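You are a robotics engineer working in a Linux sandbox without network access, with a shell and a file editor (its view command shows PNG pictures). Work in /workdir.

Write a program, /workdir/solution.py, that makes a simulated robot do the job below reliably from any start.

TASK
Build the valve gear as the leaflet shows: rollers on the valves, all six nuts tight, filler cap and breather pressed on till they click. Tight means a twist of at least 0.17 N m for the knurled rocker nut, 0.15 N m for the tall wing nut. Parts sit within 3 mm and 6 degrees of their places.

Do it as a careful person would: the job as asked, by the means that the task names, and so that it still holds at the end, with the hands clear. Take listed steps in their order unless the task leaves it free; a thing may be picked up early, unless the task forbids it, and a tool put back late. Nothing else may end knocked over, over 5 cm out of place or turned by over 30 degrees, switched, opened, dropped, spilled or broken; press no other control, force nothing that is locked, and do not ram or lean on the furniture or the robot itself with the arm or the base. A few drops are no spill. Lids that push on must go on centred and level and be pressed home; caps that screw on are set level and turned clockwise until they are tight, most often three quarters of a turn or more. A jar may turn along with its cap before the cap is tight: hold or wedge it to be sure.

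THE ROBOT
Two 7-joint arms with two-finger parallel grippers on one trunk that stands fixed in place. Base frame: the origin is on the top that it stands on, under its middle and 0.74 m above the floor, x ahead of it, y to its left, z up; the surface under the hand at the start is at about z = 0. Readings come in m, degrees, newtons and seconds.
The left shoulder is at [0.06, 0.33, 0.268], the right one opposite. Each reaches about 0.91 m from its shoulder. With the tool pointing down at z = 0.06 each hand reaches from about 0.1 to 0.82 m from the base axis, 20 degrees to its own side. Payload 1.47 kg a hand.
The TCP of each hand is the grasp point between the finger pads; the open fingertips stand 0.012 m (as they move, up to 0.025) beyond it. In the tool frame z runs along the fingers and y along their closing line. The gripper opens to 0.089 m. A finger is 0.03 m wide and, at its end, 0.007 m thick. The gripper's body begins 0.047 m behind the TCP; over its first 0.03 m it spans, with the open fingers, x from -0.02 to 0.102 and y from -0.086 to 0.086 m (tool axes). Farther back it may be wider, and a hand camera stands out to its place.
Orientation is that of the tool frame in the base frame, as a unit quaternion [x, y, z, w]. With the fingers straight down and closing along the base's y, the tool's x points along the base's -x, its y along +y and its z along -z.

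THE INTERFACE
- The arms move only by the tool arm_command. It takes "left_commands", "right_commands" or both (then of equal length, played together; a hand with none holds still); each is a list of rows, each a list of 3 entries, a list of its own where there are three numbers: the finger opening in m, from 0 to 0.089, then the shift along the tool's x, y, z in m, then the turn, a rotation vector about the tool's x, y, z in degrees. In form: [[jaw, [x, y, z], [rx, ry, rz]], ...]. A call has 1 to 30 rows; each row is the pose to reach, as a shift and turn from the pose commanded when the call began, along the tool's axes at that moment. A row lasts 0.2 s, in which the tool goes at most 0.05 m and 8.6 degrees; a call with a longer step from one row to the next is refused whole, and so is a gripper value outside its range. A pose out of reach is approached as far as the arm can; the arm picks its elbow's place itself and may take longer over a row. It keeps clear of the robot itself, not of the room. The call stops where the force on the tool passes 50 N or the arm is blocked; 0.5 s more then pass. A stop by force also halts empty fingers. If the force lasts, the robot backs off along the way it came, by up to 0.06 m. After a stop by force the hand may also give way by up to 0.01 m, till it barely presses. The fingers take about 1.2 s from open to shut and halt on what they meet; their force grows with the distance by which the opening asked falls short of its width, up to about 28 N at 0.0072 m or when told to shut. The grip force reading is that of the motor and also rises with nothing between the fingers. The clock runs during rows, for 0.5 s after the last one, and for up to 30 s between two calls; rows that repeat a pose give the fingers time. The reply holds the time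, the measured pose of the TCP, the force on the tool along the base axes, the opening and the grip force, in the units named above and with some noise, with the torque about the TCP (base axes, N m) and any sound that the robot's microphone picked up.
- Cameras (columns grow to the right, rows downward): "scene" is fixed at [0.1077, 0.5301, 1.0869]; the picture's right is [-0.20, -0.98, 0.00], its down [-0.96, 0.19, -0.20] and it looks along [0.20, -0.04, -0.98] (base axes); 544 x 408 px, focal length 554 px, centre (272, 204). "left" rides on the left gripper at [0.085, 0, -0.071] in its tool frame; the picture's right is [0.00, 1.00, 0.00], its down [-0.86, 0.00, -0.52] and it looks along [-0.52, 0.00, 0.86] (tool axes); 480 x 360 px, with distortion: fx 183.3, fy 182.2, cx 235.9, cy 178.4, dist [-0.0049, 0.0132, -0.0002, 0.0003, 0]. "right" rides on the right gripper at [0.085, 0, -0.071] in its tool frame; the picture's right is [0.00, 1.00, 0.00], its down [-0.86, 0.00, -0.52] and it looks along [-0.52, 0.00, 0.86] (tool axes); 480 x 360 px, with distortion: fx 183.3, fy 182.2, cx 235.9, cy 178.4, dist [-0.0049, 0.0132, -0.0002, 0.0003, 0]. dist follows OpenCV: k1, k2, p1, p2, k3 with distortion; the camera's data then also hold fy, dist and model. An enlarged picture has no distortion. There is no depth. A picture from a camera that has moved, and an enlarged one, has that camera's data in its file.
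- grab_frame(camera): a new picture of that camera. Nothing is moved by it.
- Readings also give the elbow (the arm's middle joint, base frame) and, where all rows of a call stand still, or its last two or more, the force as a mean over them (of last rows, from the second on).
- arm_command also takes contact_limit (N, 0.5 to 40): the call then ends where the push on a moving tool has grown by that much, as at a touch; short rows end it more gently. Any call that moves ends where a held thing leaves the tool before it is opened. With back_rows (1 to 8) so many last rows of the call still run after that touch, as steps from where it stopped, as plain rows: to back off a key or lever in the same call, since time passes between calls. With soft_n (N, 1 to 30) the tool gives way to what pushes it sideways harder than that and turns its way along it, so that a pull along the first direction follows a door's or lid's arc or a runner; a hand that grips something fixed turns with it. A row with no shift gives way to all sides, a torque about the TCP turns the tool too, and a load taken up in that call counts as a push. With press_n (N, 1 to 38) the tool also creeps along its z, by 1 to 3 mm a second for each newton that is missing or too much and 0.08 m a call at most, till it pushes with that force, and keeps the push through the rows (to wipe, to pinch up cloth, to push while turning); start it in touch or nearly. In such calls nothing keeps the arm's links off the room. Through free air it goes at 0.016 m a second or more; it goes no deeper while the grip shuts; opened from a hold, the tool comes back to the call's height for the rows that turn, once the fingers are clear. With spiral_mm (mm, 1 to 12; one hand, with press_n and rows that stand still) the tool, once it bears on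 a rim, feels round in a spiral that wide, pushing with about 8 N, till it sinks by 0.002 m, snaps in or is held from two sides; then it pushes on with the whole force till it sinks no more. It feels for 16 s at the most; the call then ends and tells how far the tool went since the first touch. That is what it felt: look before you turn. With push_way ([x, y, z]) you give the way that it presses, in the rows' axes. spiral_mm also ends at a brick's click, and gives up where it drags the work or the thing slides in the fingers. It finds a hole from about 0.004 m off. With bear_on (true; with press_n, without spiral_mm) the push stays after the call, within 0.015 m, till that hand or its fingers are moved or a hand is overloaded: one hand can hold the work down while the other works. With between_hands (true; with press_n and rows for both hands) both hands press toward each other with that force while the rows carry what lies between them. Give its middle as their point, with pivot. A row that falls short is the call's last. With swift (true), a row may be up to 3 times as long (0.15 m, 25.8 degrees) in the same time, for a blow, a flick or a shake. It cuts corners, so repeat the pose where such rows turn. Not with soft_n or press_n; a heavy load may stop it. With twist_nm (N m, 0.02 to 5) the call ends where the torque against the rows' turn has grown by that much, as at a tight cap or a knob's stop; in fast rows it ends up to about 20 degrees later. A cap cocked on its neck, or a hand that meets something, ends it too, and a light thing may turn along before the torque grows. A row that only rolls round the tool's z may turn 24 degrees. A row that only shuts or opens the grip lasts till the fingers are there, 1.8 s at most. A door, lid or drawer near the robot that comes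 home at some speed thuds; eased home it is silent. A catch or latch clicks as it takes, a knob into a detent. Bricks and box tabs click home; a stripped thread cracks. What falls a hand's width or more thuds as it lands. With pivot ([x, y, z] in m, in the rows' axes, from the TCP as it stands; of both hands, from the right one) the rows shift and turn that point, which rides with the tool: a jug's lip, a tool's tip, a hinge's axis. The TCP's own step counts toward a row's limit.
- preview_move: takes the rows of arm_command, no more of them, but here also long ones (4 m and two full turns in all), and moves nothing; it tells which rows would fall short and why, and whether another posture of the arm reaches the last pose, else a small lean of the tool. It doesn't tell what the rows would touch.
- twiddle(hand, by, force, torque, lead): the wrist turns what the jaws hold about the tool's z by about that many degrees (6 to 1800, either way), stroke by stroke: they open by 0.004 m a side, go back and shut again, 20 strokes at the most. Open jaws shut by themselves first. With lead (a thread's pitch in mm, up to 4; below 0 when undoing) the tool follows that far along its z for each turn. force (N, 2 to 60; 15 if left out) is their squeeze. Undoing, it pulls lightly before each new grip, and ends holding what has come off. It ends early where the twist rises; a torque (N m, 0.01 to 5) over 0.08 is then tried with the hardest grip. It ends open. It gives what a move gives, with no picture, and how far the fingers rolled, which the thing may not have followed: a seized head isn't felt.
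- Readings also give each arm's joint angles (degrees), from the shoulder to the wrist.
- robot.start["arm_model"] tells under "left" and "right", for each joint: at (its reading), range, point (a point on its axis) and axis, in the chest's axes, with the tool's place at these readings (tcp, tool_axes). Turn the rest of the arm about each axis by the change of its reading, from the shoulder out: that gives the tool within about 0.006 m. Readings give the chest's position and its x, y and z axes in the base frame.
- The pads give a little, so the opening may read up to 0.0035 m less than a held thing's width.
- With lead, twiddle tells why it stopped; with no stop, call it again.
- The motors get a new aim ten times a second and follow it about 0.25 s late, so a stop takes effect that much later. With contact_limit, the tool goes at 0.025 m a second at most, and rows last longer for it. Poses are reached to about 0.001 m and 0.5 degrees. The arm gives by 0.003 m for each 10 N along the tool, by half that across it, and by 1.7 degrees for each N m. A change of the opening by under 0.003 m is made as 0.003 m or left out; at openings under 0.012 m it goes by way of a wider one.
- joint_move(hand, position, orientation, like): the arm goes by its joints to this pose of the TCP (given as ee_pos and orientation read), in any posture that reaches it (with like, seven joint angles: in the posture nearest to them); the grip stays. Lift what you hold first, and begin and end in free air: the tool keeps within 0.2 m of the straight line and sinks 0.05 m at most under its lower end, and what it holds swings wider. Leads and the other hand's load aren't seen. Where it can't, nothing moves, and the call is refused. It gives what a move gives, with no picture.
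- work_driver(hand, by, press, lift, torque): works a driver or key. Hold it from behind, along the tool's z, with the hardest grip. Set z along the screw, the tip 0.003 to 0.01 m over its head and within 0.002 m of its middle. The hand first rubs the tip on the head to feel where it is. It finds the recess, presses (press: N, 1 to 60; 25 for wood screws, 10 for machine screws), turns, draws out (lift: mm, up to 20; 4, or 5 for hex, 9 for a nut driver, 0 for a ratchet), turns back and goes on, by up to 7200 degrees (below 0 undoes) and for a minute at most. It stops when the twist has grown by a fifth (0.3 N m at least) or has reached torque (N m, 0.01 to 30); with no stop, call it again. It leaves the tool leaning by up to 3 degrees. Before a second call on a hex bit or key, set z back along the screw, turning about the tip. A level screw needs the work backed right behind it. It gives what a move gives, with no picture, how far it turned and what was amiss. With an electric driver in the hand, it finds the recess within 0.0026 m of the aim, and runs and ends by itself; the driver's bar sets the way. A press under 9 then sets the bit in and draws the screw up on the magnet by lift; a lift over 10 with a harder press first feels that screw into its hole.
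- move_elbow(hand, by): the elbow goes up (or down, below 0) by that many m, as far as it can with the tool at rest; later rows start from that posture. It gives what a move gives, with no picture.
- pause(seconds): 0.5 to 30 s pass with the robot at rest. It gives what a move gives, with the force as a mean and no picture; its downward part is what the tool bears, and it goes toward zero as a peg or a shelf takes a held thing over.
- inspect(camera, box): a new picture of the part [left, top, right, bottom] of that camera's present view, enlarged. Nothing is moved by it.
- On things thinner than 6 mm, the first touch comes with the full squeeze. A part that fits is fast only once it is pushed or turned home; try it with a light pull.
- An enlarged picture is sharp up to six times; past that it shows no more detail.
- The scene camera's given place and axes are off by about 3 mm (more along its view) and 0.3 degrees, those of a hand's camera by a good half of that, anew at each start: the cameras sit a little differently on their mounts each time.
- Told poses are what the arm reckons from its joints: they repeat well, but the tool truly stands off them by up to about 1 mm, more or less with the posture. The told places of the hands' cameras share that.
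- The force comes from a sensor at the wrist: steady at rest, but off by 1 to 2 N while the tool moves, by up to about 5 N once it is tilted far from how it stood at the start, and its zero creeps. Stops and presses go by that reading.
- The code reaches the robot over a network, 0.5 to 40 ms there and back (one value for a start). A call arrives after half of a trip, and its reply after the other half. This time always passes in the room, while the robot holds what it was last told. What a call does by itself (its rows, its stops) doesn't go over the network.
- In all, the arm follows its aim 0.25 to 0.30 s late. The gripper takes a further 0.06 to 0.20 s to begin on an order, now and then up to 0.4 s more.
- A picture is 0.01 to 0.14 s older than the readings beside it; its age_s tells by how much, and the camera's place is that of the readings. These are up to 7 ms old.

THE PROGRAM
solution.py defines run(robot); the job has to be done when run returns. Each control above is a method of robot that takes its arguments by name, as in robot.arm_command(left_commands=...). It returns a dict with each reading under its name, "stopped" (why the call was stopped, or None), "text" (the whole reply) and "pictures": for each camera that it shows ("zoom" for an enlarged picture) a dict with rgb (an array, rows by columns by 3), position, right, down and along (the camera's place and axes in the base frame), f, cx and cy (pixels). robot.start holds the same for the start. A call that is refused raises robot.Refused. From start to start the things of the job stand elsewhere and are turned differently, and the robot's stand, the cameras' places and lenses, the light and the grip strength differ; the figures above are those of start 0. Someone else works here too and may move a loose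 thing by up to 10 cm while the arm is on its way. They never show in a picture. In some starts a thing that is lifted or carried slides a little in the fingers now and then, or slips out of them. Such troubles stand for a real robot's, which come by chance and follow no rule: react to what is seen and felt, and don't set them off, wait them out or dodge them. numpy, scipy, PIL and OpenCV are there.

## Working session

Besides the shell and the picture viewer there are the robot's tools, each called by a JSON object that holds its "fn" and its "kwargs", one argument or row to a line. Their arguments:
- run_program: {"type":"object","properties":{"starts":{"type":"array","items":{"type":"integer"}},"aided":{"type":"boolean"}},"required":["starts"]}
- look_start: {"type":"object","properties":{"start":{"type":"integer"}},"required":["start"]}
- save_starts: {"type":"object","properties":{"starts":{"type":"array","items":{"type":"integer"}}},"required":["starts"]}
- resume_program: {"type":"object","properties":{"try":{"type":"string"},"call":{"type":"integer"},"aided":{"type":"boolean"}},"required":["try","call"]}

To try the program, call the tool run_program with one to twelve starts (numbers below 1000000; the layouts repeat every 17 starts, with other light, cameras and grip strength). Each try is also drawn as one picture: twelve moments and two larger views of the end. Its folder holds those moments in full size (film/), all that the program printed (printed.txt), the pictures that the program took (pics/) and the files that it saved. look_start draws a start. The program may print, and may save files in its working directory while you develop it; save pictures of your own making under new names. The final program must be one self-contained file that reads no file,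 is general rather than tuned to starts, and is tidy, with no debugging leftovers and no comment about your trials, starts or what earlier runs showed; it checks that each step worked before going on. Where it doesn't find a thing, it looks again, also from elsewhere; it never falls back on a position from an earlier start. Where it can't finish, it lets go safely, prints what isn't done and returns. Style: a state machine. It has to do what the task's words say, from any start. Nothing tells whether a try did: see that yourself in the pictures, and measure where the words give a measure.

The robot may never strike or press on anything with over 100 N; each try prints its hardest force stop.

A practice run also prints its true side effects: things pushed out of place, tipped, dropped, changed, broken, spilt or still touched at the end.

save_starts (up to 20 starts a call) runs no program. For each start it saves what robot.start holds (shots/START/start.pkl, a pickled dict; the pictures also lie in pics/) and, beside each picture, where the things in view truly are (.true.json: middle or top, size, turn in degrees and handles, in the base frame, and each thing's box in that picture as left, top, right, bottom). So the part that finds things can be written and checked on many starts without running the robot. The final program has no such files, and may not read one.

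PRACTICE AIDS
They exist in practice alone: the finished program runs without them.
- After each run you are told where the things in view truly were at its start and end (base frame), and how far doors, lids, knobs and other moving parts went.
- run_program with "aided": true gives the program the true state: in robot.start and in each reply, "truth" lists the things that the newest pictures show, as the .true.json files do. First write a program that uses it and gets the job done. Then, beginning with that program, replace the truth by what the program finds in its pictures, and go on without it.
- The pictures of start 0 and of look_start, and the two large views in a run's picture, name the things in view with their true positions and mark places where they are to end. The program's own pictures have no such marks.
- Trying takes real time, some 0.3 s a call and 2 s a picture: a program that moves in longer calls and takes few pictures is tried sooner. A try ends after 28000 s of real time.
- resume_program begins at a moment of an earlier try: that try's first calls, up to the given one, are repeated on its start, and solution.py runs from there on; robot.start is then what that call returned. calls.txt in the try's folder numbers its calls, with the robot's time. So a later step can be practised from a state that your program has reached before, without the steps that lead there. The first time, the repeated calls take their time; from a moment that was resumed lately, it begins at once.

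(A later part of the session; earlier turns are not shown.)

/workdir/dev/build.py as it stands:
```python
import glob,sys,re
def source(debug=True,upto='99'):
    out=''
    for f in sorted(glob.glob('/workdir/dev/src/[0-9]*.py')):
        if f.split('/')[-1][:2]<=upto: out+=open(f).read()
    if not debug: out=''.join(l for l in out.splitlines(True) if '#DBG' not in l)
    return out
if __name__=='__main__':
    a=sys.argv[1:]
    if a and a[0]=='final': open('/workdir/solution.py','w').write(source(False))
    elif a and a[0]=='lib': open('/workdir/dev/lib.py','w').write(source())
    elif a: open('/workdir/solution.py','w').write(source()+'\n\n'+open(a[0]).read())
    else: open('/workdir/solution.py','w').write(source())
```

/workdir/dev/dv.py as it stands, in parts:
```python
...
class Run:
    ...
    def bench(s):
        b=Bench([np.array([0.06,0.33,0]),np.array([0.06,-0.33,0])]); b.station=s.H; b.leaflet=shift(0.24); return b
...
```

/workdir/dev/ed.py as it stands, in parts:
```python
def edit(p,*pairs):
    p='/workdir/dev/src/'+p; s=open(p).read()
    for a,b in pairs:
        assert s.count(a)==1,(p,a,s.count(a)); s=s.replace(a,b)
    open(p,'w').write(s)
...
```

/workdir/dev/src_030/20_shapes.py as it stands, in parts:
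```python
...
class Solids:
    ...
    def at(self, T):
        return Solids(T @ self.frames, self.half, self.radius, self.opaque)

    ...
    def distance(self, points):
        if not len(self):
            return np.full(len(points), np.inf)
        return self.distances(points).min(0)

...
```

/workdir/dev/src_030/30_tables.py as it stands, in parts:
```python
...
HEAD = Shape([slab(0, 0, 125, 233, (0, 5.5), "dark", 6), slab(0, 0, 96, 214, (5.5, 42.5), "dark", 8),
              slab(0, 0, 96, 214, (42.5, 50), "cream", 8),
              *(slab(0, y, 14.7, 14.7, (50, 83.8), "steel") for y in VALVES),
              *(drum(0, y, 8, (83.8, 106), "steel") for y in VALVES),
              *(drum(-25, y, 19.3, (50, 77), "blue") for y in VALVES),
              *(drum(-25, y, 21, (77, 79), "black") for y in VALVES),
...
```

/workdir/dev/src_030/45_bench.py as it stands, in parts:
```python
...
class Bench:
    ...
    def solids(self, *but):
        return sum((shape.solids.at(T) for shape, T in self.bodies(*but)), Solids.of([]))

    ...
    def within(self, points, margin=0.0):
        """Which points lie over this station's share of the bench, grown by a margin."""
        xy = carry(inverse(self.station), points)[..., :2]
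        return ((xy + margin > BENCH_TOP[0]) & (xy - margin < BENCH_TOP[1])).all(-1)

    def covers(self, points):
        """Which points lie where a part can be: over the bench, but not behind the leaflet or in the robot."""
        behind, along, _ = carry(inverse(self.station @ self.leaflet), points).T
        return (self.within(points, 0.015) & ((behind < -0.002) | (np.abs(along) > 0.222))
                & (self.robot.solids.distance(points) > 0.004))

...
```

```bash
cd /workdir; cp -r dev/src dev/src_030; python3 dev/build.py; python3 dev/lint.py; wc -l solution.py; cat dev/src/70_job.py | head -420
```

```text
unused globals ['restore']
unused methods ['persistent_id', 'reducer_override', 'persistent_load', 'get_ready', 'search', 'identify', 'choose', 'measure', 'plan', 'pick', 'fit', 'fasten', 'twiddle', 'strokes', 'press', 'check', 'recover', 'finish']
long lines [2009]
2470 solution.py


# ---------------------------------------------------------------- the job

class State(Enum):
    GET_READY = auto()
    SEARCH = auto()
    IDENTIFY = auto()
    CHOOSE = auto()
    MEASURE = auto()
    PLAN = auto()
    PICK = auto()
    LAY_DOWN = auto()
    FIT = auto()
    FASTEN = auto()
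    CHECK = auto()
    RECOVER = auto()
    FINISH = auto()


PATIENCE = 20  # how many setbacks one part may take


class Job:
    """The state machine: each state is a method that does its step, checks it and names the next state."""

    def __init__(self, robot):
        self.bench = Bench([Chain(robot.start, side).foot for side in ("left", "right")])
        self.arm, self.idle_arm = Arm(robot, "left", self.bench), Arm(robot, "right", self.bench)
        self.steps = [(kind, seat) for kind in LEAFLET_ORDER for seat in kind.seats]
        self.part = self.stance = self.origin = self.lost_at = None
        self.to_seat, self.eyes = True, []  # whether the part is bound for its seat; where the bench was searched from
        self.searches = self.setbacks = self.retries = 0  # since a part was last found, fitted, picked

    @property
    def kind(self):
        return self.steps[0][0]

    @property
    def seat(self):
        return self.bench.station @ self.steps[0][1]

    @property
    def goal(self):
        """The chosen part's seat, or None if it is only to be moved."""
        return self.seat if self.to_seat else None

    def run(self, state=State.GET_READY):
        while state:
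            say(f"{self.arm.reply['t']:.0f} cpu{_time.process_time():.0f} {state.name} {len(self.steps)} {self.part.kind.name if self.part else ''}")  #DBG
            checkpoint(self, state)  #DBG
            try:
                state = getattr(self, state.name.lower())()
            except Trouble as trouble:
                say('TROUBLE', state.name, trouble)  #DBG
                self.setbacks += 1
                state = None if state is State.FINISH else State.RECOVER if self.setbacks < PATIENCE else State.FINISH
        if self.steps:
            left = Counter(kind.name for kind, _ in self.steps)
            print("Not done:", ", ".join(f"{name} ({count})" for name, count in left.items()))

    # -- finding the station and the parts

    def get_ready(self):
        arm, bench = self.arm, self.bench
        self.idle_arm.travel(shift(0.25, -0.6, 0.36) @ tool_down(150))
        for x, y in ((0.36, 0.3), (0.36, 0.05), (0.36, 0.52), (0.44, 0.2)):
            arm.travel(shift(x, y, 0.42) @ tool_down(180, 20))
            wide = arm.picture()
            station = find_station(wide)
            if station is not None:
                bench.station, bench.leaflet, arm.chain.wall = station, find_leaflet(wide, station), station @ WALL
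                say('leaflet', show(bench.leaflet))  #DBG
                break
        else:
            raise Trouble("the head is not in sight")
        bench.parts = [Part(kind, bench.station @ home) for kind in LEAFLET_ORDER for home in kind.homes]
        self.spot(wide, [COVERS, GASKETS])
        views = []
        for yaw in (180, 90, 0, 270):
            views.append(arm.look(corners(HEAD, bench.station), 0.27, 0.0, [v.eye for v in views[-1:]], yaw, at=HEAD))
        bench.station, arm.mount = calibrate(views, bench.station)
        say('calibrated', show(bench.station), (arm.mount[:3, 3] / MM).round(1))  #DBG
        for part, home in zip(bench.parts, (home for kind in LEAFLET_ORDER for home in kind.homes)):
            part.T = bench.station @ home
        return State.SEARCH

    def search(self):
        """Looks the bench over, each time from other places; after the first time, only till nothing is missing."""
        arm, bench, earlier = self.arm, self.bench, list(self.eyes)
        grid = carry(bench.station, box_of_shifts((340, 340, 0), 20) + 0.012 * Z)
        grid = grid[bench.within(grid) & bench.covers(grid) & (grid[:, 0] > -0.02) & (HEAD.solids.at(bench.station).distance(grid) > 0)]
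        close = np.linalg.norm(grid[:, None] - grid, axis=2) < 0.13
        urge = np.ones(len(grid))
        if self.lost_at is not None:
            urge += 20 * np.exp(-0.5 * (np.linalg.norm(grid - self.lost_at, axis=1) / 0.07) ** 2)
        self.searches, self.setbacks = self.searches + 1, self.setbacks + 1
        if self.searches > 1:
            bench.mirages = []
        while (close @ urge).max() > 2.5 and (not earlier or bench.missing()):
            i = np.argmax((close @ urge) * (1 - 0.5 * np.linalg.norm(grid - arm.T[:3, 3], axis=1)))
            targets = grid[close[i] & (urge > 0)]
            urge[close[i]] = np.maximum(0, urge[close[i]] - 0.35)
            try:
                picture = arm.look(np.vstack([targets, grid[i]]), 0.33, 0.06, earlier[-12:], opening=0.03)
            except Trouble:
                urge[close[i]] = 0
                continue
            self.eyes.append(picture.eye)
            self.spot(picture, self.sought())
            seen = np.ones(len(grid), bool)
            for offset in (0.03 * X, -0.03 * X, 0.03 * Y, -0.03 * Y):
                seen &= picture.inside(picture.project(grid + offset)) & ~picture.hand.hide(grid + offset, picture.eye)
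            fixed = bench.solids(*bench.loose())
            urge[seen & ~fixed.hide(grid + 0.015 * Z, picture.eye)] = 0
        self.lost_at = None
        if self.searches > 1 and bench.missing():
            self.search_station()
        return State.IDENTIFY

    def search_station(self):
        """Notes guesses at where a missing part is: on a stand, in its seat or somewhere on the head."""
        bench = self.bench
        picture = self.arm.look(corners(HEAD, bench.station), 0.25, 0.01, self.eyes[-1:], opening=0.03, at=HEAD)
        self.eyes.append(picture.eye)
        for kind in bench.missing():
            stands = [bench.station @ home for home in kind.homes] + ([self.seat] if kind is self.kind else [])
            guesses = guesses_on_head(picture, kind, bench) if kind.is_small else []
            for guess in guesses + [Part(kind, T, 0.7) for T in stands]:
                bench.note(guess)

    def sought(self, *also):
        """The kinds that an unknown thing may be: those that are missing, and small ones that may have been moved."""
        return [kind for kind in LEAFLET_ORDER if kind in (*also, *self.bench.missing())
                or kind.is_small and not kind.homes and self.bench.loose(kind)]

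    def spot(self, picture, kinds):
        """Notes the parts that a picture just taken shows, enlarging each small thing to tell what it is."""
        bench, tried, more = self.bench, [], True
        while more:
            more = False
            for pixel, length, choice in list(sightings(picture, bench, kinds)):
                point = picture.on_level(pixel, 0.01)
                if (not choice or not bench.covers(point[None])[0]
                        or any(span(pixel, at) < 4 and set(choice) <= set(others) for at, others in tried)):
                    continue
                tried.append((pixel, choice))
                view = self.arm.picture(point[None], length / 2 * MM + 0.02) if choice[0].is_small else picture
                part = recognised([view], choice, point, length, bench, bench.solids(*bench.unsure()))
                more |= bench.note(part) and part.is_sure

    def identify(self):
        """While a part is missing, takes a close look at the things that may be it."""
        bench = self.bench
        say('known:', *(f'{p.kind.name[-5:]} {(p.centre / MM).round().astype(int).tolist()} {p.clarity:.2f};' for p in bench.loose() if not p.kind.homes))  #DBG
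        doubtful = [part for part in bench.loose() if not part.is_sure or not part.measured and not part.stands
                    and (bench.surplus(part.kind) > 0 or self.searches > 2)]
        if bench.missing() and doubtful:
            self.examine(min(doubtful, key=lambda part: abs(part.clarity - 1) - 0.3 * (part.kind in bench.missing())))
            return State.IDENTIFY
        bench.parts = [part for part in bench.parts if part.is_sure]
        if bench.missing() and self.searches < 2:
            return State.SEARCH
        if not bench.loose(self.kind):
            raise Trouble(f"no {self.kind.name} is in sight")
        self.searches = 0
        return State.CHOOSE

    def choose(self):
        if not self.steps or self.setbacks >= PATIENCE:
            return State.FINISH
        parts = self.bench.loose(self.kind)
        if not parts:
            return State.SEARCH
        self.part = min(parts, key=lambda part: (span(part.centre, self.seat[:3, 3]) > 0.06,
                                                 part.setbacks - part.measured - part.clarity))
        self.to_seat = True
        return State.MEASURE

    def measure(self):
        """Finds the exact pose of the chosen part, and of the parts beside it."""
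        kind = self.part.kind
        for part in [self.part] + self.bench.neighbours(self.part, 0.03):
            if not part.measured and (part is self.part or not part.stands):
                self.examine(part)
            if self.part not in self.bench.loose(kind):
                return State.CHOOSE
        return State.PLAN

    def examine(self, part):
        """Fits a part to close pictures from several sides. It may turn out to be another kind, or not to be there."""
        arm, bench, kind, shape = self.arm, self.bench, part.kind, part.shape
        others, pictures = bench.solids(part, *bench.unsure()), []

        def look():
            pictures.append(arm.look(corners(part.shape, part.T), 0.17 + 1.2 * shape.reach, 0.015 if part.is_sure else 0.03,
                                     [p.eye for p in pictures], at=part, opening=0.04))

        look()
        look()
        fit = standing_fit(pictures, part, others) if part.stands else full_fit(pictures, kind, part.centre, bench, others)
        say('  examined', kind.name, [p.name for p in pictures], fit, 'from', show(part.T))  #DBG
        found = Part(kind, tidied(kind, fit.T), fit.clarity(kind))
        if found.clarity < 1.2 and kind.is_small:
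            other = recognised(pictures, [k for k in self.sought(kind) if k.is_small], part.centre, 50, bench, others)
            found = max(found, other, key=lambda guess: guess.clarity)
        bench.forget(part)
        is_possible = found.stands or not found.kind.is_small or bench.can_lie(found)
        if not is_possible: say('  impossible', found.kind.name, show(found.T), found.clarity)  #DBG
        if bench.is_known(found) or not found.is_sure or not is_possible:
            self.lost_at = part.centre if part.is_sure else self.lost_at
            return
        bench.mirages.pop()
        bench.parts.append(part)
        part.kind, part.T, part.clarity, part.measured = found.kind, found.T, found.clarity, True
        if tilt_of(part.T) > 2:
            look()
            fit = polished(pictures, part.shape, [part.T], bench, others)
            part.T = tidied(part.kind, fit.T)
            say('  third view', pictures[-1].name, fit)  #DBG
        part.T = shift(z=max(0.0, -carry(part.T, part.shape.cloud)[:, 2].min())) @ part.T

    # -- taking a part

    def plan(self):
        """Chooses a grasp: straight to the seat if one serves, else by way of a free spot, else a neighbour first."""
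        arm, bench, part = self.arm, self.bench, self.part
        if self.to_seat and sits(part.kind, part.T, self.seat) and (part.is_fast or not part.kind.fastening):
            return self.next_step()
        if is_on_stud(part, self.goal):
            part.T = shift(*self.seat[:2, 3], part.T[2, 3]) @ turn(Z, yaw_of(part.T))
        beside = [other for other in bench.neighbours(part, 0.03) if other.measured]
        on_top = [other for other in beside if lies_on(other, part)]
        if not on_top:
            self.stance = at_part(arm, part, self.goal)
            if self.stance:
                self.to_seat = self.stance.to_seat
                say('  plan', 'seat' if self.to_seat else 'move', show(self.stance.T), 'G', show(self.stance.G), 'w', self.stance.width, 'open', self.stance.opening, round(self.stance.cost, 1))  #DBG
                return State.PICK
        part.setbacks, part.measured = part.setbacks + 1, False
        if not beside or part.setbacks > 3:
            raise Trouble(f"no grasp reaches the {part.kind.name}")
        self.part, self.to_seat = (on_top or beside)[0], False
        return State.MEASURE

    def pick(self):
        arm, bench, part, grasp = self.arm, self.bench, self.part, self.stance
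        bench.failed_tools.append(grasp.T)
        stays, (above, *then) = is_on_stud(part, self.goal), pick_path(part, self.goal, grasp.T)
        arm.travel(above, then, grasp.opening)
        picture, others = arm.picture(corners(part.shape, part.T), 0.015), bench.solids(part)
        start = slide([picture], part.shape, part.T, box_of_shifts((2, 2, 0), 1), 0.8, others)
        fit = Fit.of([picture], part.shape, start, stiffness((1.5, 1.5, 0.3, 0.1, 0.1, 1.5)), others, prior=part.T)
        say('  pre-grasp', picture.name, fit, ((fit.T[:3, 3] - part.T[:3, 3]) / MM).round(1))  #DBG
        part.measured = False
        if fit.edges < part.kind.plain - 0.1:
            bench.failed_tools.pop()
            raise Trouble(f"the {part.kind.name} is no longer where it was")
        tool, part.T = fit.T @ inverse(part.T) @ grasp.T, fit.T
        arm.go(shift(z=0.012) @ lifted(tool, 0.015))
        if not arm.feel(lifted(tool, 0.015), 5, 0.004):
            arm.feel(tool, 5, 0.003)
        if arm.off(tool) > 0.003:
            raise Trouble(f"the fingers were stopped {arm.off(tool):.3f} m short of the {part.kind.name}")
        arm.jaw(0.0)
        say('  gripped', arm.width, arm.force, ((arm.T[:3, 3] - tool[:3, 3]) / MM).round(1))  #DBG
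        if not grasp.width - 0.005 < arm.width < grasp.width + (0.003 if self.to_seat else 0.007):
            raise Trouble(f"the fingers did not close on the {part.kind.name}")
        hold = inverse(arm.T) @ tool @ inverse(grasp.G)
        hold[1, 3] = inverse(grasp.G)[1, 3]
        arm.load, arm.hold, arm.held_width = part, hold, grasp.width
        self.origin, self.retries = part.T, 0
        if stays:
            return State.FASTEN
        if arm.feel(shift(z=0.03) @ arm.aim, 12, 0.004):
            raise Trouble(f"the {part.kind.name} did not come up")
        bench.failed_tools.pop()
        arm.go(shift(z=0.025) @ arm.aim)
        self.measure_hold()
        return State.FIT if self.to_seat else State.LAY_DOWN

    def measure_hold(self, margin=0.015):
        """Finds how the part sits in the fingers, which it may have slid in; gives the picture."""
        arm, part = self.arm, self.arm.load
        shape, others = part.shape, self.bench.solids(part)
        if arm.width < arm.held_width - 0.0055:
            raise Trouble(f"the {part.kind.name} has slipped")
        picture = arm.picture(corners(shape, part.T), margin)
        fit = Fit.of([picture], shape, part.T, stiffness((0.6, 0.2, 0.3, 0.2, 0.2, 0.5), arm.T), others)
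        poses = [about_centre(shape, part.T, arm.T[:3, 1] * a) for a in (0, -6, 6, -14, 14, -25, 25, -40, 40)]
        poses = best_shifts([picture], shape, poses, box_of_shifts((12, 0, 12), 1.5, arm.T), 1.2, others, 2)
        pads = arm.T @ shift(z=fingertip(arm.width) - 0.003)
        slid = best_of([Fit.of([picture], shape, T, stiffness((4, 0.4, 4, 1, 8, 2), arm.T), others) for T in poses]
                       + [Fit.of([picture], shape, pads @ turn(X, a) @ inverse(pads) @ part.T,
                                 stiffness((3, 1, 3, 3, 6, 3), arm.T), others,
                                 tolerances=(4, 4, 3, 3, 2, 2, 1.5, 1, 0.7, 0.5)) for a in part.kind.rolls])
        say('  true', true_of(picture, part))  #DBG
        say('  hold', picture.name, *(f'{f} {((inverse(arm.T) @ f.T - arm.hold)[:3, 3] / MM).round(1)} {spin_of(inverse(arm.T) @ f.T @ inverse(arm.hold)).round(1)}' for f in (fit, slid)))  #DBG
        if slid.merit > fit.merit + (0 if fit.edges < min(part.kind.plain, slid.edges - 0.18) else 70):
            self.to_seat &= part.stands or span(spin_of(slid.T @ inverse(fit.T))) < 12
            fit = slid
        if fit.edges < part.kind.plain - 0.2:
            raise Trouble(f"the {part.kind.name} does not show in the fingers")
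        arm.hold, part.T = inverse(arm.T) @ fit.T, fit.T
        return picture

    def let_go(self, opening, rise=0.05):
        self.arm.load = None
        self.arm.jaw(opening)
        self.arm.go(shift(z=rise) @ self.arm.aim, step=0.015)

    def lay_down(self):
        """Lays the part on a free spot, to take it better from there."""
        arm, part, found = self.arm, self.arm.load, at_rest(self.arm)
        if not found:
            raise Trouble(f"there is no place to lay the {part.kind.name}")
        self.bench.failed_tools.append(found.T)
        arm.travel(shift(z=0.04) @ found.T, [found.T])
        arm.feel(shift(z=-0.002) @ found.T, 3, 0.003)
        say('  laid', show(part.T), arm.force)  #DBG
        self.bench.failed_tools.pop()
        part.T, part.moves = self.bench.levelled(part.shape, part.T), part.moves + 1
        self.setbacks += 1
        self.let_go(found.opening)
        return State.CHOOSE

    # -- fitting a part

    def fit(self):
        """Lines the part up over its seat by sight and lowers it until it bears."""
        arm, bench, part, kind = self.arm, self.bench, self.part, self.kind
        if self.retries:
            self.measure_hold()
        self.stance = at_seat(arm, kind, self.seat, inverse(arm.hold), arm.held_width, Relief(bench.solids(part)), 3 * MM)
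        if not self.stance:
            return State.LAY_DOWN
        path = seat_path(kind, self.stance.T)
        arm.travel(path[0], path[1:])
        seat, arm.sounds = self.seat, ""
        for _ in range(1 if kind.fall else 2):
            seat = self.line_up(seat)
            arm.feel(shift(z=kind.fall or -0.002) @ seat @ inverse(arm.hold), 6)
            say(f'  lowered to {(part.T[2, 3] - seat[2, 3]) / MM:.1f}', arm.force, arm.reply['left_torque'], (arm.reply['stopped'] or '')[:40])  #DBG
            if self.is_threaded(seat) if kind.fall else self.goes_in(seat):
                return State.FASTEN
            arm.go(shift(z=max(0.004, seat[2, 3] + kind.entry + 0.006 - part.T[2, 3])) @ arm.aim, step=0.01)
        raise Trouble(f"the {kind.name} does not go home")

    def goes_in(self, seat):
        """Whether the part is in its hole or on its stud; where it bears on the rim, feels round for the way in."""
        kind, wiggle = self.kind, np.linspace(0.5, 2.5, 25) * np.sin(np.linspace(0, 6 * np.pi, 25))
        wanted = seat[2, 3] + (kind.entry - 0.002 if kind.fastening else 0.002)
        for options in [{"spiral_mm": 3}] + ([] if kind.is_round else [{"turns": wiggle}]):
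            if self.part.T[2, 3] > wanted:
                self.arm.push(6, **options)
                say(f'  {list(options)[0]} to {(self.part.T[2, 3] - seat[2, 3]) / MM:.1f}', self.arm.reply['stopped'], self.arm.force)  #DBG
        return self.part.T[2, 3] < wanted

    def is_threaded(self, seat):
        """Whether both holes of the gasket are on their studs. It gives way in the pads, so only a look tells."""
        self.measure_hold()
        say('  holes', ((carry(self.part.T, np.outer(END_STUDS, Y) * MM)[:, 2] - seat[2, 3]) / MM).round(1), self.arm.width)  #DBG
        return carry(self.part.T, np.outer(END_STUDS, Y) * MM)[:, 2].max() < seat[2, 3] + self.kind.entry - 0.0035

    def line_up(self, seat):
        """Brings the part just above its seat, measuring both in one picture; gives the seat as seen from there."""
        arm, bench, part, kind = self.arm, self.bench, self.part, self.kind
        over = shift(z=kind.entry + 0.005)
        for _ in range(4):
            seat = nearest_likeness(kind, seat, part.T)
            tool = over @ seat @ inverse(arm.hold)
            arm.go(pose((*tool[:2, 3], max(tool[2, 3], arm.T[2, 3])), tool[:3, :3]), step=0.02)
            if arm.off(tool) > 0.003 and arm.feel(tool, 4, 0.004):
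                arm.go(shift(z=0.01) @ arm.aim)
            picture = self.measure_hold(0.04)
            if not self.to_seat:
                raise Trouble(f"the {kind.name} has turned in the fingers")
            head = Fit.of([picture], HEAD, bench.station, stiffness((1.5, 1.5, 0.5, 0.15, 0.15, 0.2)), bench.solids(HEAD))
            seat = nearest_likeness(kind, head.T @ self.steps[0][1], part.T)
            error = np.abs(corners(part.shape, over @ seat) - corners(part.shape, part.T))[:, :2].max()
            say('  head', head, ((head.T - bench.station)[:3, 3] / MM).round(1), f'error {error / MM:.1f}')  #DBG
            if error < 0.003:
                arm.go(over @ seat @ inverse(arm.hold))
                return seat
        raise Trouble(f"the {kind.name} cannot be lined up")

    def fasten(self):
        """Makes the part fast or just lets it go; one that has to fall the last bit is then measured anew."""
        if self.kind.fastening:
            getattr(self, self.kind.fastening)()
        else:
            self.let_go(self.stance.opening)
        if self.kind.fall:
            self.part.T, self.setbacks = shift(z=-self.kind.fall / 2) @ self.part.T, self.setbacks + 1
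            return State.CHOOSE
        return State.CHECK

    def twiddle(self):
        """Runs a knurled nut down its stud till it is tight, setting the hand to the nut's height now and then."""
        arm, part, bottom = self.arm, self.part, self.seat[2, 3]
        arm.load, height = None, min(part.T[2, 3] - bottom, NUT_THREAD)
        for _ in range(12):
            reply = arm.call("twiddle", hand=arm.side, by=540, lead=NUT_PITCH / MM, torque=self.kind.torque + 0.05)
            say('  twiddle', show(arm.T), f'{((arm.T @ arm.hold)[2, 3] - self.seat[2, 3]) / MM:.1f}', reply.get('fingers rolled'), reply['stopped'], arm.sounds, arm.width)  #DBG
            height = max(0.0, height - NUT_PITCH * reply["fingers rolled"] / 360)
            part.T = pose((*part.T[:2, 3], bottom + height), part.T[:3, :3])
            part.is_fast = "torque asked for" in (reply["stopped"] or "")
            if reply["stopped"]:
                break
            arm.go(shift(z=part.T[2, 3] - (arm.T @ arm.hold)[2, 3]) @ arm.aim, arm.width)
        self.let_go(max(self.stance.opening, arm.width))
        if not part.is_fast:
            raise Trouble(f"the {part.kind.name} does not get tight")

    def strokes(self):
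        """Screws a wing nut down by half turns, taking the fingers off and back in between, till it is tight."""
        arm, part, axis = self.arm, self.part, self.arm.aim
        arm.load = None
        for _ in range(30):
            gone = wrap(spin_of(inverse(axis) @ arm.aim)[2] - 90) + 90
```

```bash
cd /workdir; sed -n 420,560p dev/src/70_job.py; sed -n 2009p solution.py
```

```text
            gone = wrap(spin_of(inverse(axis) @ arm.aim)[2] - 90) + 90
            if gone > 150:
                axis, gone = shift(z=-WING_PITCH / 2) @ axis, gone - 180
                arm.jaw(0.02)
                arm.rows([(0.02, (0, 0, -0.02), (0, 0, 0))] * 2)
                if arm.T[2, 3] < axis[2, 3] + 0.015:
                    break
                arm.rows([(0.02, (0, 0, 0), (0, 0, -19.9 * k)) for k in range(1, 10)])
                arm.go(axis @ turn(Z, gone))
                arm.jaw(0.0)
            if arm.width < 0.003:
                break
            turns = np.linspace(0, min(180 - gone, 179.5), 10)[1:]
            reply = arm.rows([(0.0, (0, 0, WING_PITCH * a / 360), (0, 0, a)) for a in turns], twist_nm=0.1)
            say('  stroke', show(arm.T), f'{((arm.T @ arm.hold)[2, 3] - self.seat[2, 3]) / MM:.1f}', arm.force, arm.torque, (reply['stopped'] or '')[:60])  #DBG
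            part.is_fast = bool(reply["stopped"]) and self.nip_up()
            part.T = arm.T @ arm.hold
            if part.is_fast:
                break
        self.let_go(0.02)
        if not part.is_fast:
            raise Trouble(f"the {part.kind.name} does not get tight")

    def nip_up(self):
        """Turns on in small steps; tells whether the twist at rest has passed that of a tight nut."""
        arm = self.arm
        for _ in range(10):
            arm.rows([(0.0, (0, 0, 0), (0, 0, min(k, 3))) for k in range(1, 7)])
            twist = arm.torque[2] + np.cross(arm.T[:3, 3] - self.seat[:3, 3], arm.force)[2]
            say('   nip', show(arm.T), arm.force, arm.torque, f'{twist:.3f}', arm.reply['stopped'], arm.sounds)  #DBG
            if arm.torque[2] > self.kind.torque + 0.06:
                return True
        return False

    def press(self):
        """Presses the part on till it clicks: in the fingers and, if that does not do, with their shut tips."""
        arm, part = self.arm, self.part
        part.is_fast = self.clicks(15, 20, 25)
        part.T = pose((*part.T[:2, 3], self.seat[2, 3]), part.T[:3, :3])
        self.let_go(self.stance.opening, 0.04)
        if part.is_fast:
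            return
        tips = pose(carry(part.T, (0, 0, part.shape.cloud[:, 2].max() + fingertip(0.0))), arm.aim[:3, :3])
        arm.jaw(0.0)
        arm.go(shift(z=0.016) @ tips)
        arm.feel(shift(z=-0.004) @ tips, 4)
        part.is_fast = arm.T[2, 3] < tips[2, 3] + 0.007 and self.clicks(25, 31, 37)
        arm.go(shift(z=0.04) @ arm.aim, step=0.015)
        if not part.is_fast:
            raise Trouble(f"the {part.kind.name} does not click")

    def clicks(self, *forces):
        """Presses down ever harder, till the click is heard; tells whether it was."""
        for force in forces:
            if "snap" not in self.arm.sounds:
                self.arm.push(force)
                say('  press', force, f'{(self.part.T[2, 3] - self.seat[2, 3]) / MM:.1f} {self.arm.T[2, 3] / MM:.1f}', self.arm.force, self.arm.sounds)  #DBG
        return "snap" in self.arm.sounds

    def check(self):
        """Looks whether the part, now let go, sits in its place; if that is not plain, also from other sides."""
        arm, part, kind = self.arm, self.part, self.kind
        seat, others = nearest_likeness(kind, self.seat, part.T), self.bench.solids(part)
        part.T, pictures = seat, [arm.picture(corners(part.shape, seat), 0.02)]
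        while True:
            slack = (1.5, 1.5, 1, 1, 1, 4) if len(pictures) == 1 else (3, 3, 3, 3, 3, 6)
            fit = Fit.of(pictures, part.shape, seat, stiffness(slack), others)
            say('  check', [p.name for p in pictures], fit, ((fit.T - seat)[:3, 3] / MM).round(1), true_of(pictures[-1], part))  #DBG
            if fit.edges > kind.plain - 0.05 and sits(kind, fit.T, seat):
                return self.next_step()
            if len(pictures) == 3:
                raise Trouble(f"the {kind.name} does not sit in its place")
            eyes = [picture.eye for picture in pictures]
            pictures.append(arm.look(corners(part.shape, seat), 0.17 + part.shape.reach, 0.015, eyes, at=part))

    def next_step(self):
        self.part.fitted, self.part, self.setbacks = True, None, 0
        self.steps.pop(0)
        return State.CHOOSE

    # -- when a step has failed

    def recover(self):
        """Goes on with the part if it is still in the fingers; else takes the hand away and looks for the part."""
        arm, bench, part = self.arm, self.bench, self.arm.load
        if bench.station is None:
            return State.GET_READY
        if part:
            arm.jaw(0.0)
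            say('  holding', arm.width, arm.sounds, show(arm.T))  #DBG
        if part and arm.width > 0.002:
            self.retries += 1
            if arm.T[2, 3] < 0.2 and arm.feel(shift(z=0.04) @ arm.aim, 12, 0.004):
                self.let_go(min(arm.width + 0.008, WIDEST))
                return State.CHOOSE
            is_sound = arm.width > arm.held_width - 0.0055
            return State.FIT if is_sound and self.to_seat and self.retries % 3 == 1 else State.LAY_DOWN
        arm.load = None
        if part:
            self.lose(part)
        elif self.part in bench.parts:
            self.part.setbacks += 0.5
            if self.part.setbacks > 2.5 and not self.part.stands and not self.part.is_fast:
                bench.forget(self.part)
        if arm.T[2, 3] < 0.2:
            if not part and arm.opening < 0.001 < arm.width:
                arm.jaw(min(arm.width + 0.008, WIDEST))
            arm.feel(arm.aim @ shift(z=-0.04), 10, 0.005)
        return State.IDENTIFY if part else State.CHOOSE

    def lose(self, part):
        """Notes where a part that has left the fingers is to be looked for: first where it may have dropped straight in."""
        self.bench.parts.remove(part)
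        self.bench.mirages, self.lost_at, self.part = [], part.centre * (1, 1, 0), None
        for T in (self.origin, nearest_likeness(part.kind, self.seat, part.T) if part.kind is self.kind else self.origin):
            if span(T[:2, 3], part.T[:2, 3]) < 0.04:
                self.bench.note(Part(part.kind, T, 1.0))

    def finish(self):
        """Puts down whatever is still in the fingers and takes the hand clear of the work."""
        arm = self.arm
        if arm.load:
            with suppress(Trouble):
                self.lay_down()
        if arm.load:
            with suppress(Trouble):
                arm.feel(shift(z=-arm.aim[2, 3]) @ arm.aim, 4, 0.005)
            self.let_go(min(arm.width + 0.012, WIDEST))
        arm.go(raised(arm.aim, 0.25))
        return None


def run(robot):
    Job(robot).run()
        grid = grid[bench.within(grid) & bench.covers(grid) & (grid[:, 0] > -0.02) & (HEAD.solids.at(bench.station).distance(grid) > 0)]
```

```bash
cd /workdir/dev; cat > /tmp/e.py <<'EOF'
from ed import *
edit('70_job.py',("""        grid = grid[bench.within(grid) & bench.covers(grid) & (grid[:, 0] > -0.02) & (HEAD.solids.at(bench.station).distance(grid) > 0)]
""","""        grid = grid[bench.within(grid) & bench.covers(grid) & (grid[:, 0] > -0.02)]
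        grid = grid[HEAD.solids.at(bench.station).distance(grid) > 0]
"""))
EOF
PYTHONPATH=. python3 /tmp/e.py; cd ..; python3 dev/build.py; python3 dev/lint.py; cp -r dev/src/* dev/src_030/
```

```text
unused globals ['restore']
unused methods ['persistent_id', 'reducer_override', 'persistent_load', 'get_ready', 'search', 'identify', 'choose', 'measure', 'plan', 'pick', 'fit', 'fasten', 'twiddle', 'strokes', 'press', 'check', 'recover', 'finish']
long lines []
```

{"fn": "run_program", "kwargs": {
  "starts": [93,94,95,96,97,98,99,100]
}}

```text
start 93: the program ran to its end; ended at 2114 s after 926 calls; force stops 0; side effects: none; picture: runs/030_start93/film.png
truly, at the start (base frame, m): pushrod middle [0.326, 0.13, 0.039], turned -90.0 degrees; rocker arm middle [0.37, 0.624, 0.01], turned 89.0 degrees; pushrod middle [0.326, 0.09, 0.039], turned -90.0 degrees; rocker arm middle [0.183, 0.346, 0.01], turned -42.0 degrees; pushrod middle [0.326, 0.05, 0.039], turned -90.0 degrees; rocker arm middle [0.328, 0.495, 0.018], turned -90.0 degrees; pushrod middle [0.326, 0.01, 0.039], turned -90.0 degrees; rocker arm middle [0.306, 0.425, 0.014], turned -161.0 degrees; pushrod guide middle [0.366, 0.345, 0.005], turned -103.0 degrees; pushrod guide middle [0.154, 0.262, 0.005], turned -167.0 degrees; cork gasket middle [0.45, 0.477, 0.014], turned -90.0 degrees; clear rocker cover middle [0.451, 0.097, 0.043], turned -88.0 degrees; knurled rocker nut middle [0.164, 0.625, 0.008], turned -113.0 degrees; knurled rocker nut middle [0.13, 0.505, 0.008], turned -136.0 degrees; knurled rocker nut middle [0.364, 0.555, 0.012], turned -117.0 degrees; knurled rocker nut middle [0.07, 0.418, 0.008], turned 21.0 degrees
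truly, at the end (base frame, m): pushrod middle [0.315, 0.353, 0.049], turned 104.0 degrees; rocker arm middle [0.291, 0.273, 0.088], turned -91.0 degrees; pushrod middle [0.316, 0.313, 0.049], turned -70.0 degrees; rocker arm middle [0.291, 0.352, 0.088], turned -91.0 degrees; pushrod middle [0.316, 0.272, 0.049], turned 108.0 degrees; rocker arm middle [0.291, 0.313, 0.088], turned -90.0 degrees; pushrod middle [0.315, 0.232, 0.049], turned -89.0 degrees; rocker arm middle [0.291, 0.232, 0.088], turned -90.0 degrees; pushrod guide middle [0.316, 0.252, 0.055], turned -90.0 degrees; pushrod guide middle [0.316, 0.333, 0.055], turned -90.0 degrees; cork gasket middle [0.29, 0.292, 0.052], turned 90.0 degrees; clear rocker cover middle [0.291, 0.292, 0.097], turned -90.0 degrees; knurled rocker nut middle [0.29, 0.272, 0.101], turned 45.0 degrees; knurled rocker nut middle [0.29, 0.232, 0.101], turned 129.0 degrees; knurled rocker nut middle [0.29, 0.352, 0.101], turned -166.0 degrees; knurled rocker nut middle [0.29, 0.312, 0.101], turned 100.0 degrees

start 94: the program ran to its end; ended at 1941 s after 813 calls; force stops 0; side effects: none; picture: runs/030_start94/film.png
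truly, at the start (base frame, m): pushrod middle [0.276, 0.381, 0.039], turned -90.0 degrees; rocker arm middle [0.053, 0.762, 0.01], turned -14.0 degrees; pushrod middle [0.276, 0.341, 0.039], turned -90.0 degrees; rocker arm middle [0.229, 0.805, 0.015], turned 101.0 degrees; pushrod middle [0.276, 0.301, 0.039], turned -90.0 degrees; rocker arm middle [0.326, 0.491, 0.01], turned -18.0 degrees; pushrod middle [0.276, 0.261, 0.039], turned -90.0 degrees; rocker arm middle [0.16, 0.558, 0.01], turned -79.0 degrees; pushrod guide middle [0.325, 0.619, 0.005], turned 107.0 degrees; pushrod guide middle [0.402, 0.518, 0.005], turned 26.0 degrees; cork gasket middle [0.4, 0.728, 0.014], turned -90.0 degrees; clear rocker cover middle [0.383, 0.328, 0.043], turned -81.0 degrees; knurled rocker nut middle [0.041, 0.59, 0.008], turned -139.0 degrees; knurled rocker nut middle [0.093, 0.567, 0.008], turned 57.0 degrees; knurled rocker nut middle [0.269, 0.668, 0.01], turned 170.0 degrees; knurled rocker nut middle [0.148, 0.865, 0.008], turned 79.0 degrees
truly, at the end (base frame, m): pushrod middle [0.265, 0.603, 0.049], turned 59.0 degrees; rocker arm middle [0.24, 0.603, 0.088], turned -90.0 degrees; pushrod middle [0.265, 0.563, 0.049], turned -124.0 degrees; rocker arm middle [0.24, 0.523, 0.088], turned -90.0 degrees; rocker arm middle [0.24, 0.563, 0.088], turned -90.0 degrees; rocker arm middle [0.241, 0.483, 0.088], turned -90.0 degrees; pushrod guide middle [0.266, 0.503, 0.055], turned 90.0 degrees; pushrod guide middle [0.266, 0.583, 0.055], turned 90.0 degrees; cork gasket middle [0.24, 0.543, 0.052], turned 90.0 degrees; clear rocker cover middle [0.24, 0.543, 0.097], turned -90.0 degrees; knurled rocker nut middle [0.24, 0.603, 0.101], turned -10.0 degrees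; knurled rocker nut middle [0.24, 0.483, 0.101], turned 61.0 degrees; knurled rocker nut middle [0.24, 0.523, 0.101], turned -72.0 degrees; knurled rocker nut middle [0.24, 0.563, 0.101], turned -151.0 degrees; tall wing nut middle [0.24, 0.639, 0.098], turned 78.0 degrees; tall wing nut middle [0.24, 0.447, 0.098], turned 53.0 degrees

start 95: the program ran to its end; ended at 2152 s after 902 calls; force stops 1, the hardest at 54 N; side effects: none; picture: runs/030_start95/film.png
truly, at the start (base frame, m): pushrod middle [0.326, 0.331, 0.039], turned -90.0 degrees; rocker arm middle [0.369, 0.833, 0.01], turned 96.0 degrees; pushrod middle [0.326, 0.291, 0.039], turned -90.0 degrees; rocker arm middle [0.116, 0.781, 0.01], turned 77.0 degrees; pushrod middle [0.326, 0.251, 0.039], turned -90.0 degrees; rocker arm middle [0.284, 0.742, 0.016], turned -74.0 degrees; pushrod middle [0.326, 0.211, 0.039], turned -90.0 degrees; rocker arm middle [0.202, 0.581, 0.01], turned -23.0 degrees; pushrod guide middle [0.118, 0.574, 0.005], turned 54.0 degrees; pushrod guide middle [0.137, 0.465, 0.005], turned -77.0 degrees; cork gasket middle [0.45, 0.678, 0.014], turned -90.0 degrees; clear rocker cover middle [0.427, 0.385, 0.043], turned -81.0 degrees; knurled rocker nut middle [0.217, 0.682, 0.008], turned -91.0 degrees; knurled rocker nut middle [0.253, 0.826, 0.008], turned 104.0 degrees; knurled rocker nut middle [0.085, 0.668, 0.008], turned 124.0 degrees; knurled rocker nut middle [0.288, 0.629, 0.008], turned 83.0 degrees
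truly, at the end (base frame, m): rocker arm middle [0.291, 0.513, 0.088], turned -90.0 degrees; pushrod middle [0.315, 0.512, 0.049], turned -75.0 degrees; rocker arm middle [0.291, 0.433, 0.088], turned -90.0 degrees; pushrod middle [0.315, 0.473, 0.049], turned -178.0 degrees; rocker arm middle [0.291, 0.473, 0.088], turned -90.0 degrees; pushrod middle [0.315, 0.432, 0.049], turned 26.0 degrees; rocker arm middle [0.29, 0.553, 0.088], turned -90.0 degrees; pushrod guide middle [0.314, 0.453, 0.055], turned 90.0 degrees; pushrod guide middle [0.315, 0.533, 0.055], turned 90.0 degrees; cork gasket middle [0.29, 0.492, 0.052], turned 90.0 degrees; clear rocker cover middle [0.29, 0.492, 0.097], turned -90.0 degrees; knurled rocker nut middle [0.29, 0.473, 0.101], turned 143.0 degrees; knurled rocker nut middle [0.29, 0.513, 0.101], turned -56.0 degrees; knurled rocker nut middle [0.29, 0.433, 0.101], turned -34.0 degrees; knurled rocker nut middle [0.29, 0.553, 0.101], turned 57.0 degrees; tall wing nut middle [0.29, 0.589, 0.098], turned 62.0 degrees

start 96: the program ran to its end; ended at 2099 s after 935 calls; force stops 0; side effects: none; picture: runs/030_start96/film.png
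truly, at the start (base frame, m): pushrod middle [0.276, 0.18, 0.039], turned -90.0 degrees; rocker arm middle [0.389, 0.664, 0.01], turned 106.0 degrees; pushrod middle [0.276, 0.14, 0.039], turned -90.0 degrees; rocker arm middle [0.162, 0.42, 0.01], turned 78.0 degrees; pushrod middle [0.276, 0.1, 0.039], turned -90.0 degrees; rocker arm middle [0.105, 0.525, 0.01], turned 71.0 degrees; pushrod middle [0.276, 0.06, 0.039], turned -90.0 degrees; rocker arm middle [0.3, 0.472, 0.01], turned 72.0 degrees; pushrod guide middle [0.398, 0.36, 0.005], turned 134.0 degrees; pushrod guide middle [0.316, 0.292, 0.005], turned -118.0 degrees; cork gasket middle [0.4, 0.527, 0.014], turned -90.0 degrees; clear rocker cover middle [0.4, 0.167, 0.043], turned -90.0 degrees; knurled rocker nut middle [0.501, 0.586, 0.008], turned 155.0 degrees; knurled rocker nut middle [0.323, 0.525, 0.009], turned 123.0 degrees; knurled rocker nut middle [0.134, 0.646, 0.008], turned -132.0 degrees; knurled rocker nut middle [0.082, 0.459, 0.008], turned -81.0 degrees
truly, at the end (base frame, m): pushrod middle [0.265, 0.402, 0.049], turned 90.0 degrees; rocker arm middle [0.241, 0.363, 0.088], turned -90.0 degrees; pushrod middle [0.265, 0.363, 0.049], turned -128.0 degrees; rocker arm middle [0.24, 0.322, 0.088], turned -90.0 degrees; pushrod middle [0.265, 0.323, 0.049], turned -65.0 degrees; rocker arm middle [0.241, 0.283, 0.088], turned -90.0 degrees; pushrod middle [0.265, 0.282, 0.049], turned 27.0 degrees; rocker arm middle [0.241, 0.403, 0.088], turned -90.0 degrees; pushrod guide middle [0.265, 0.303, 0.055], turned -90.0 degrees; pushrod guide middle [0.265, 0.382, 0.055], turned -90.0 degrees; cork gasket middle [0.241, 0.342, 0.052], turned 90.0 degrees; clear rocker cover middle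 [0.241, 0.342, 0.097], turned -90.0 degrees; knurled rocker nut middle [0.24, 0.323, 0.101], turned -138.0 degrees; knurled rocker nut middle [0.24, 0.403, 0.101], turned 70.0 degrees; knurled rocker nut middle [0.24, 0.282, 0.101], turned -115.0 degrees; knurled rocker nut middle [0.24, 0.362, 0.101], turned -76.0 degrees

start 97: the program ran to its end; ended at 1326 s after 675 calls; force stops 0; side effects: none; picture: runs/030_start97/film.png
truly, at the start (base frame, m): pushrod middle [0.326, -0.069, 0.039], turned -90.0 degrees; rocker arm middle [0.137, 0.404, 0.01], turned 125.0 degrees; pushrod middle [0.326, -0.109, 0.039], turned -90.0 degrees; pushrod middle [0.326, -0.149, 0.039], turned -90.0 degrees; rocker arm middle [0.395, 0.076, 0.01], turned 84.0 degrees; pushrod middle [0.326, -0.189, 0.039], turned -90.0 degrees; rocker arm middle [0.167, 0.03, 0.01], turned -170.0 degrees; pushrod guide middle [0.41, 0.132, 0.005], turned -139.0 degrees; pushrod guide middle [0.35, 0.219, 0.005], turned 178.0 degrees; cork gasket middle [0.45, 0.278, 0.014], turned -90.0 degrees; clear rocker cover middle [0.432, -0.112, 0.043], turned -103.0 degrees; knurled rocker nut middle [0.233, 0.25, 0.012], turned -146.0 degrees; knurled rocker nut middle [0.392, 0.436, 0.008], turned -180.0 degrees; knurled rocker nut middle [0.276, 0.321, 0.012], turned -43.0 degrees; knurled rocker nut middle [0.157, 0.132, 0.008], turned -108.0 degrees; tall wing nut middle [0.254, -0.074, 0.062], turned -90.0 degrees
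truly, at the end (base frame, m): pushrod middle [0.315, 0.152, 0.049], turned 123.0 degrees; rocker arm middle [0.137, 0.404, 0.01], turned 125.0 degrees; pushrod middle [0.315, 0.113, 0.049], turned 108.0 degrees; rocker arm middle [0.102, 0.215, 0.01], turned 28.0 degrees; pushrod middle [0.315, 0.072, 0.049], turned -80.0 degrees; rocker arm middle [0.395, 0.076, 0.01], turned 84.0 degrees; pushrod middle [0.315, 0.032, 0.049], turned 77.0 degrees; rocker arm middle [0.167, 0.03, 0.01], turned -170.0 degrees; pushrod guide middle [0.41, 0.132, 0.005], turned -139.0 degrees; pushrod guide middle [0.316, 0.052, 0.055], turned 90.0 degrees; cork gasket middle [0.45, 0.278, 0.014], turned -90.0 degrees; clear rocker cover middle [0.432, -0.112, 0.043], turned -103.0 degrees; knurled rocker nut middle [0.233, 0.25, 0.012], turned -146.0 degrees; knurled rocker nut middle [0.392, 0.436, 0.008], turned -180.0 degrees; knurled rocker nut middle [0.276, 0.321, 0.012], turned -43.0 degrees; knurled rocker nut middle [0.157, 0.132, 0.008], turned -108.0 degrees
Not done: pushrod guide (1), rocker (4), knurled nut (4), gasket (1), cover (1), wing nut (2), breather (1), filler cap (1)

start 98: the program ran to its end; ended at 2383 s after 1035 calls; force stops 0; side effects: none; picture: runs/030_start98/film.png
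truly, at the start (base frame, m): pushrod middle [0.326, 0.331, 0.039], turned -90.0 degrees; rocker arm middle [0.462, 0.797, 0.012], turned -94.0 degrees; pushrod middle [0.326, 0.291, 0.039], turned -90.0 degrees; rocker arm middle [0.084, 0.521, 0.01], turned 40.0 degrees; pushrod middle [0.326, 0.251, 0.039], turned -90.0 degrees; rocker arm middle [0.133, 0.447, 0.01], turned -124.0 degrees; pushrod middle [0.326, 0.211, 0.039], turned -90.0 degrees; rocker arm middle [0.18, 0.805, 0.01], turned -120.0 degrees; pushrod guide middle [0.453, 0.459, 0.005], turned -56.0 degrees; pushrod guide middle [0.499, 0.495, 0.005], turned -90.0 degrees; cork gasket middle [0.442, 0.654, 0.014], turned -87.0 degrees; clear rocker cover middle [0.444, 0.284, 0.043], turned -86.0 degrees; knurled rocker nut middle [0.383, 0.485, 0.008], turned 132.0 degrees; knurled rocker nut middle [0.113, 0.678, 0.008], turned -174.0 degrees; knurled rocker nut middle [0.121, 0.744, 0.008], turned -52.0 degrees; knurled rocker nut middle [0.356, 0.813, 0.008], turned 30.0 degrees
truly, at the end (base frame, m): pushrod middle [0.315, 0.553, 0.049], turned -38.0 degrees; rocker arm middle [0.291, 0.513, 0.088], turned -90.0 degrees; rocker arm middle [0.29, 0.432, 0.088], turned -90.0 degrees; rocker arm middle [0.29, 0.473, 0.088], turned -90.0 degrees; pushrod middle [0.315, 0.433, 0.049], turned -176.0 degrees; rocker arm middle [0.29, 0.553, 0.088], turned -90.0 degrees; pushrod guide middle [0.316, 0.453, 0.055], turned -90.0 degrees; pushrod guide middle [0.316, 0.533, 0.055], turned -90.0 degrees; cork gasket middle [0.291, 0.492, 0.052], turned 90.0 degrees; clear rocker cover middle [0.29, 0.492, 0.097], turned -90.0 degrees; knurled rocker nut middle [0.29, 0.473, 0.101], turned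 -42.0 degrees; knurled rocker nut middle [0.29, 0.513, 0.101], turned -157.0 degrees; knurled rocker nut middle [0.29, 0.433, 0.101], turned -114.0 degrees; knurled rocker nut middle [0.29, 0.553, 0.101], turned -75.0 degrees; tall wing nut middle [0.517, 0.106, 0.006], turned 100.0 degrees; tall wing nut middle [0.29, 0.397, 0.098], turned -83.0 degrees
Not done: wing nut (1), breather (1), filler cap (1)

start 99: the program ran to its end; ended at 1891 s after 795 calls; force stops 1, the hardest at 57 N; side effects: none; picture: runs/030_start99/film.png
truly, at the start (base frame, m): pushrod middle [0.326, 0.33, 0.039], turned -90.0 degrees; rocker arm middle [0.269, 0.687, 0.014], turned -1.0 degrees; pushrod middle [0.326, 0.29, 0.039], turned -90.0 degrees; rocker arm middle [0.281, 0.779, 0.014], turned -21.0 degrees; pushrod middle [0.326, 0.25, 0.039], turned -90.0 degrees; rocker arm middle [0.437, 0.525, 0.01], turned 130.0 degrees; pushrod middle [0.326, 0.21, 0.039], turned -90.0 degrees; rocker arm middle [0.176, 0.43, 0.01], turned -94.0 degrees; pushrod guide middle [0.175, 0.553, 0.005], turned -37.0 degrees; pushrod guide middle [0.375, 0.353, 0.005], turned 79.0 degrees; cork gasket middle [0.45, 0.677, 0.014], turned -90.0 degrees; clear rocker cover middle [0.45, 0.317, 0.043], turned -90.0 degrees; knurled rocker nut middle [0.14, 0.633, 0.008], turned 168.0 degrees; knurled rocker nut middle [0.044, 0.768, 0.008], turned 151.0 degrees; knurled rocker nut middle [0.112, 0.761, 0.008], turned 112.0 degrees; knurled rocker nut middle [0.192, 0.354, 0.008], turned -62.0 degrees
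truly, at the end (base frame, m): pushrod middle [0.315, 0.553, 0.049], turned -141.0 degrees; rocker arm middle [0.291, 0.553, 0.088], turned -90.0 degrees; pushrod middle [0.315, 0.512, 0.049], turned 44.0 degrees; rocker arm middle [0.291, 0.513, 0.088], turned -91.0 degrees; rocker arm middle [0.29, 0.432, 0.088], turned -90.0 degrees; pushrod middle [0.315, 0.433, 0.049], turned -121.0 degrees; rocker arm middle [0.291, 0.473, 0.088], turned -90.0 degrees; pushrod guide middle [0.314, 0.452, 0.055], turned 90.0 degrees; pushrod guide middle [0.315, 0.533, 0.055], turned 90.0 degrees; cork gasket middle [0.29, 0.493, 0.052], turned 90.0 degrees; clear rocker cover middle [0.289, 0.492, 0.097], turned -90.0 degrees; knurled rocker nut middle [0.29, 0.513, 0.101], turned -78.0 degrees; knurled rocker nut middle [0.29, 0.552, 0.101], turned -98.0 degrees; knurled rocker nut middle [0.29, 0.432, 0.101], turned 87.0 degrees; knurled rocker nut middle [0.29, 0.473, 0.101], turned -27.0 degrees; tall wing nut middle [0.29, 0.589, 0.098], turned -97.0 degrees

start 100: the program ran to its end; ended at 1986 s after 819 calls; force stops 0; side effects: none; picture: runs/030_start100/film.png
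truly, at the start (base frame, m): pushrod middle [0.326, 0.33, 0.039], turned -90.0 degrees; rocker arm middle [0.277, 0.749, 0.015], turned -124.0 degrees; pushrod middle [0.326, 0.29, 0.039], turned -90.0 degrees; rocker arm middle [0.136, 0.668, 0.01], turned -16.0 degrees; pushrod middle [0.326, 0.25, 0.039], turned -90.0 degrees; rocker arm middle [0.051, 0.749, 0.01], turned -149.0 degrees; pushrod middle [0.326, 0.21, 0.039], turned -90.0 degrees; rocker arm middle [0.349, 0.811, 0.01], turned -153.0 degrees; pushrod guide middle [0.188, 0.388, 0.005], turned 120.0 degrees; pushrod guide middle [0.48, 0.504, 0.005], turned -70.0 degrees; cork gasket middle [0.45, 0.677, 0.014], turned -90.0 degrees; clear rocker cover middle [0.45, 0.317, 0.043], turned -90.0 degrees; knurled rocker nut middle [0.169, 0.529, 0.008], turned -140.0 degrees; knurled rocker nut middle [0.024, 0.616, 0.008], turned -53.0 degrees; knurled rocker nut middle [0.39, 0.491, 0.008], turned 26.0 degrees; knurled rocker nut middle [0.373, 0.697, 0.008], turned -13.0 degrees
truly, at the end (base frame, m): rocker arm middle [0.29, 0.552, 0.088], turned -90.0 degrees; rocker arm middle [0.291, 0.473, 0.088], turned -90.0 degrees; rocker arm middle [0.291, 0.433, 0.088], turned -90.0 degrees; pushrod middle [0.316, 0.433, 0.049], turned 53.0 degrees; rocker arm middle [0.291, 0.513, 0.088], turned -91.0 degrees; pushrod guide middle [0.316, 0.533, 0.055], turned 90.0 degrees; pushrod guide middle [0.316, 0.453, 0.055], turned 90.0 degrees; cork gasket middle [0.29, 0.493, 0.052], turned 90.0 degrees; clear rocker cover middle [0.291, 0.492, 0.097], turned -90.0 degrees; knurled rocker nut middle [0.29, 0.552, 0.101], turned 177.0 degrees; knurled rocker nut middle [0.29, 0.433, 0.101], turned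 -37.0 degrees; knurled rocker nut middle [0.29, 0.512, 0.101], turned 156.0 degrees; knurled rocker nut middle [0.29, 0.473, 0.101], turned 149.0 degrees; tall wing nut middle [0.29, 0.589, 0.098], turned 79.0 degrees; tall wing nut middle [0.29, 0.397, 0.098], turned -82.0 degrees; oil filler cap middle [0.291, 0.492, 0.14], turned 112.0 degrees
```

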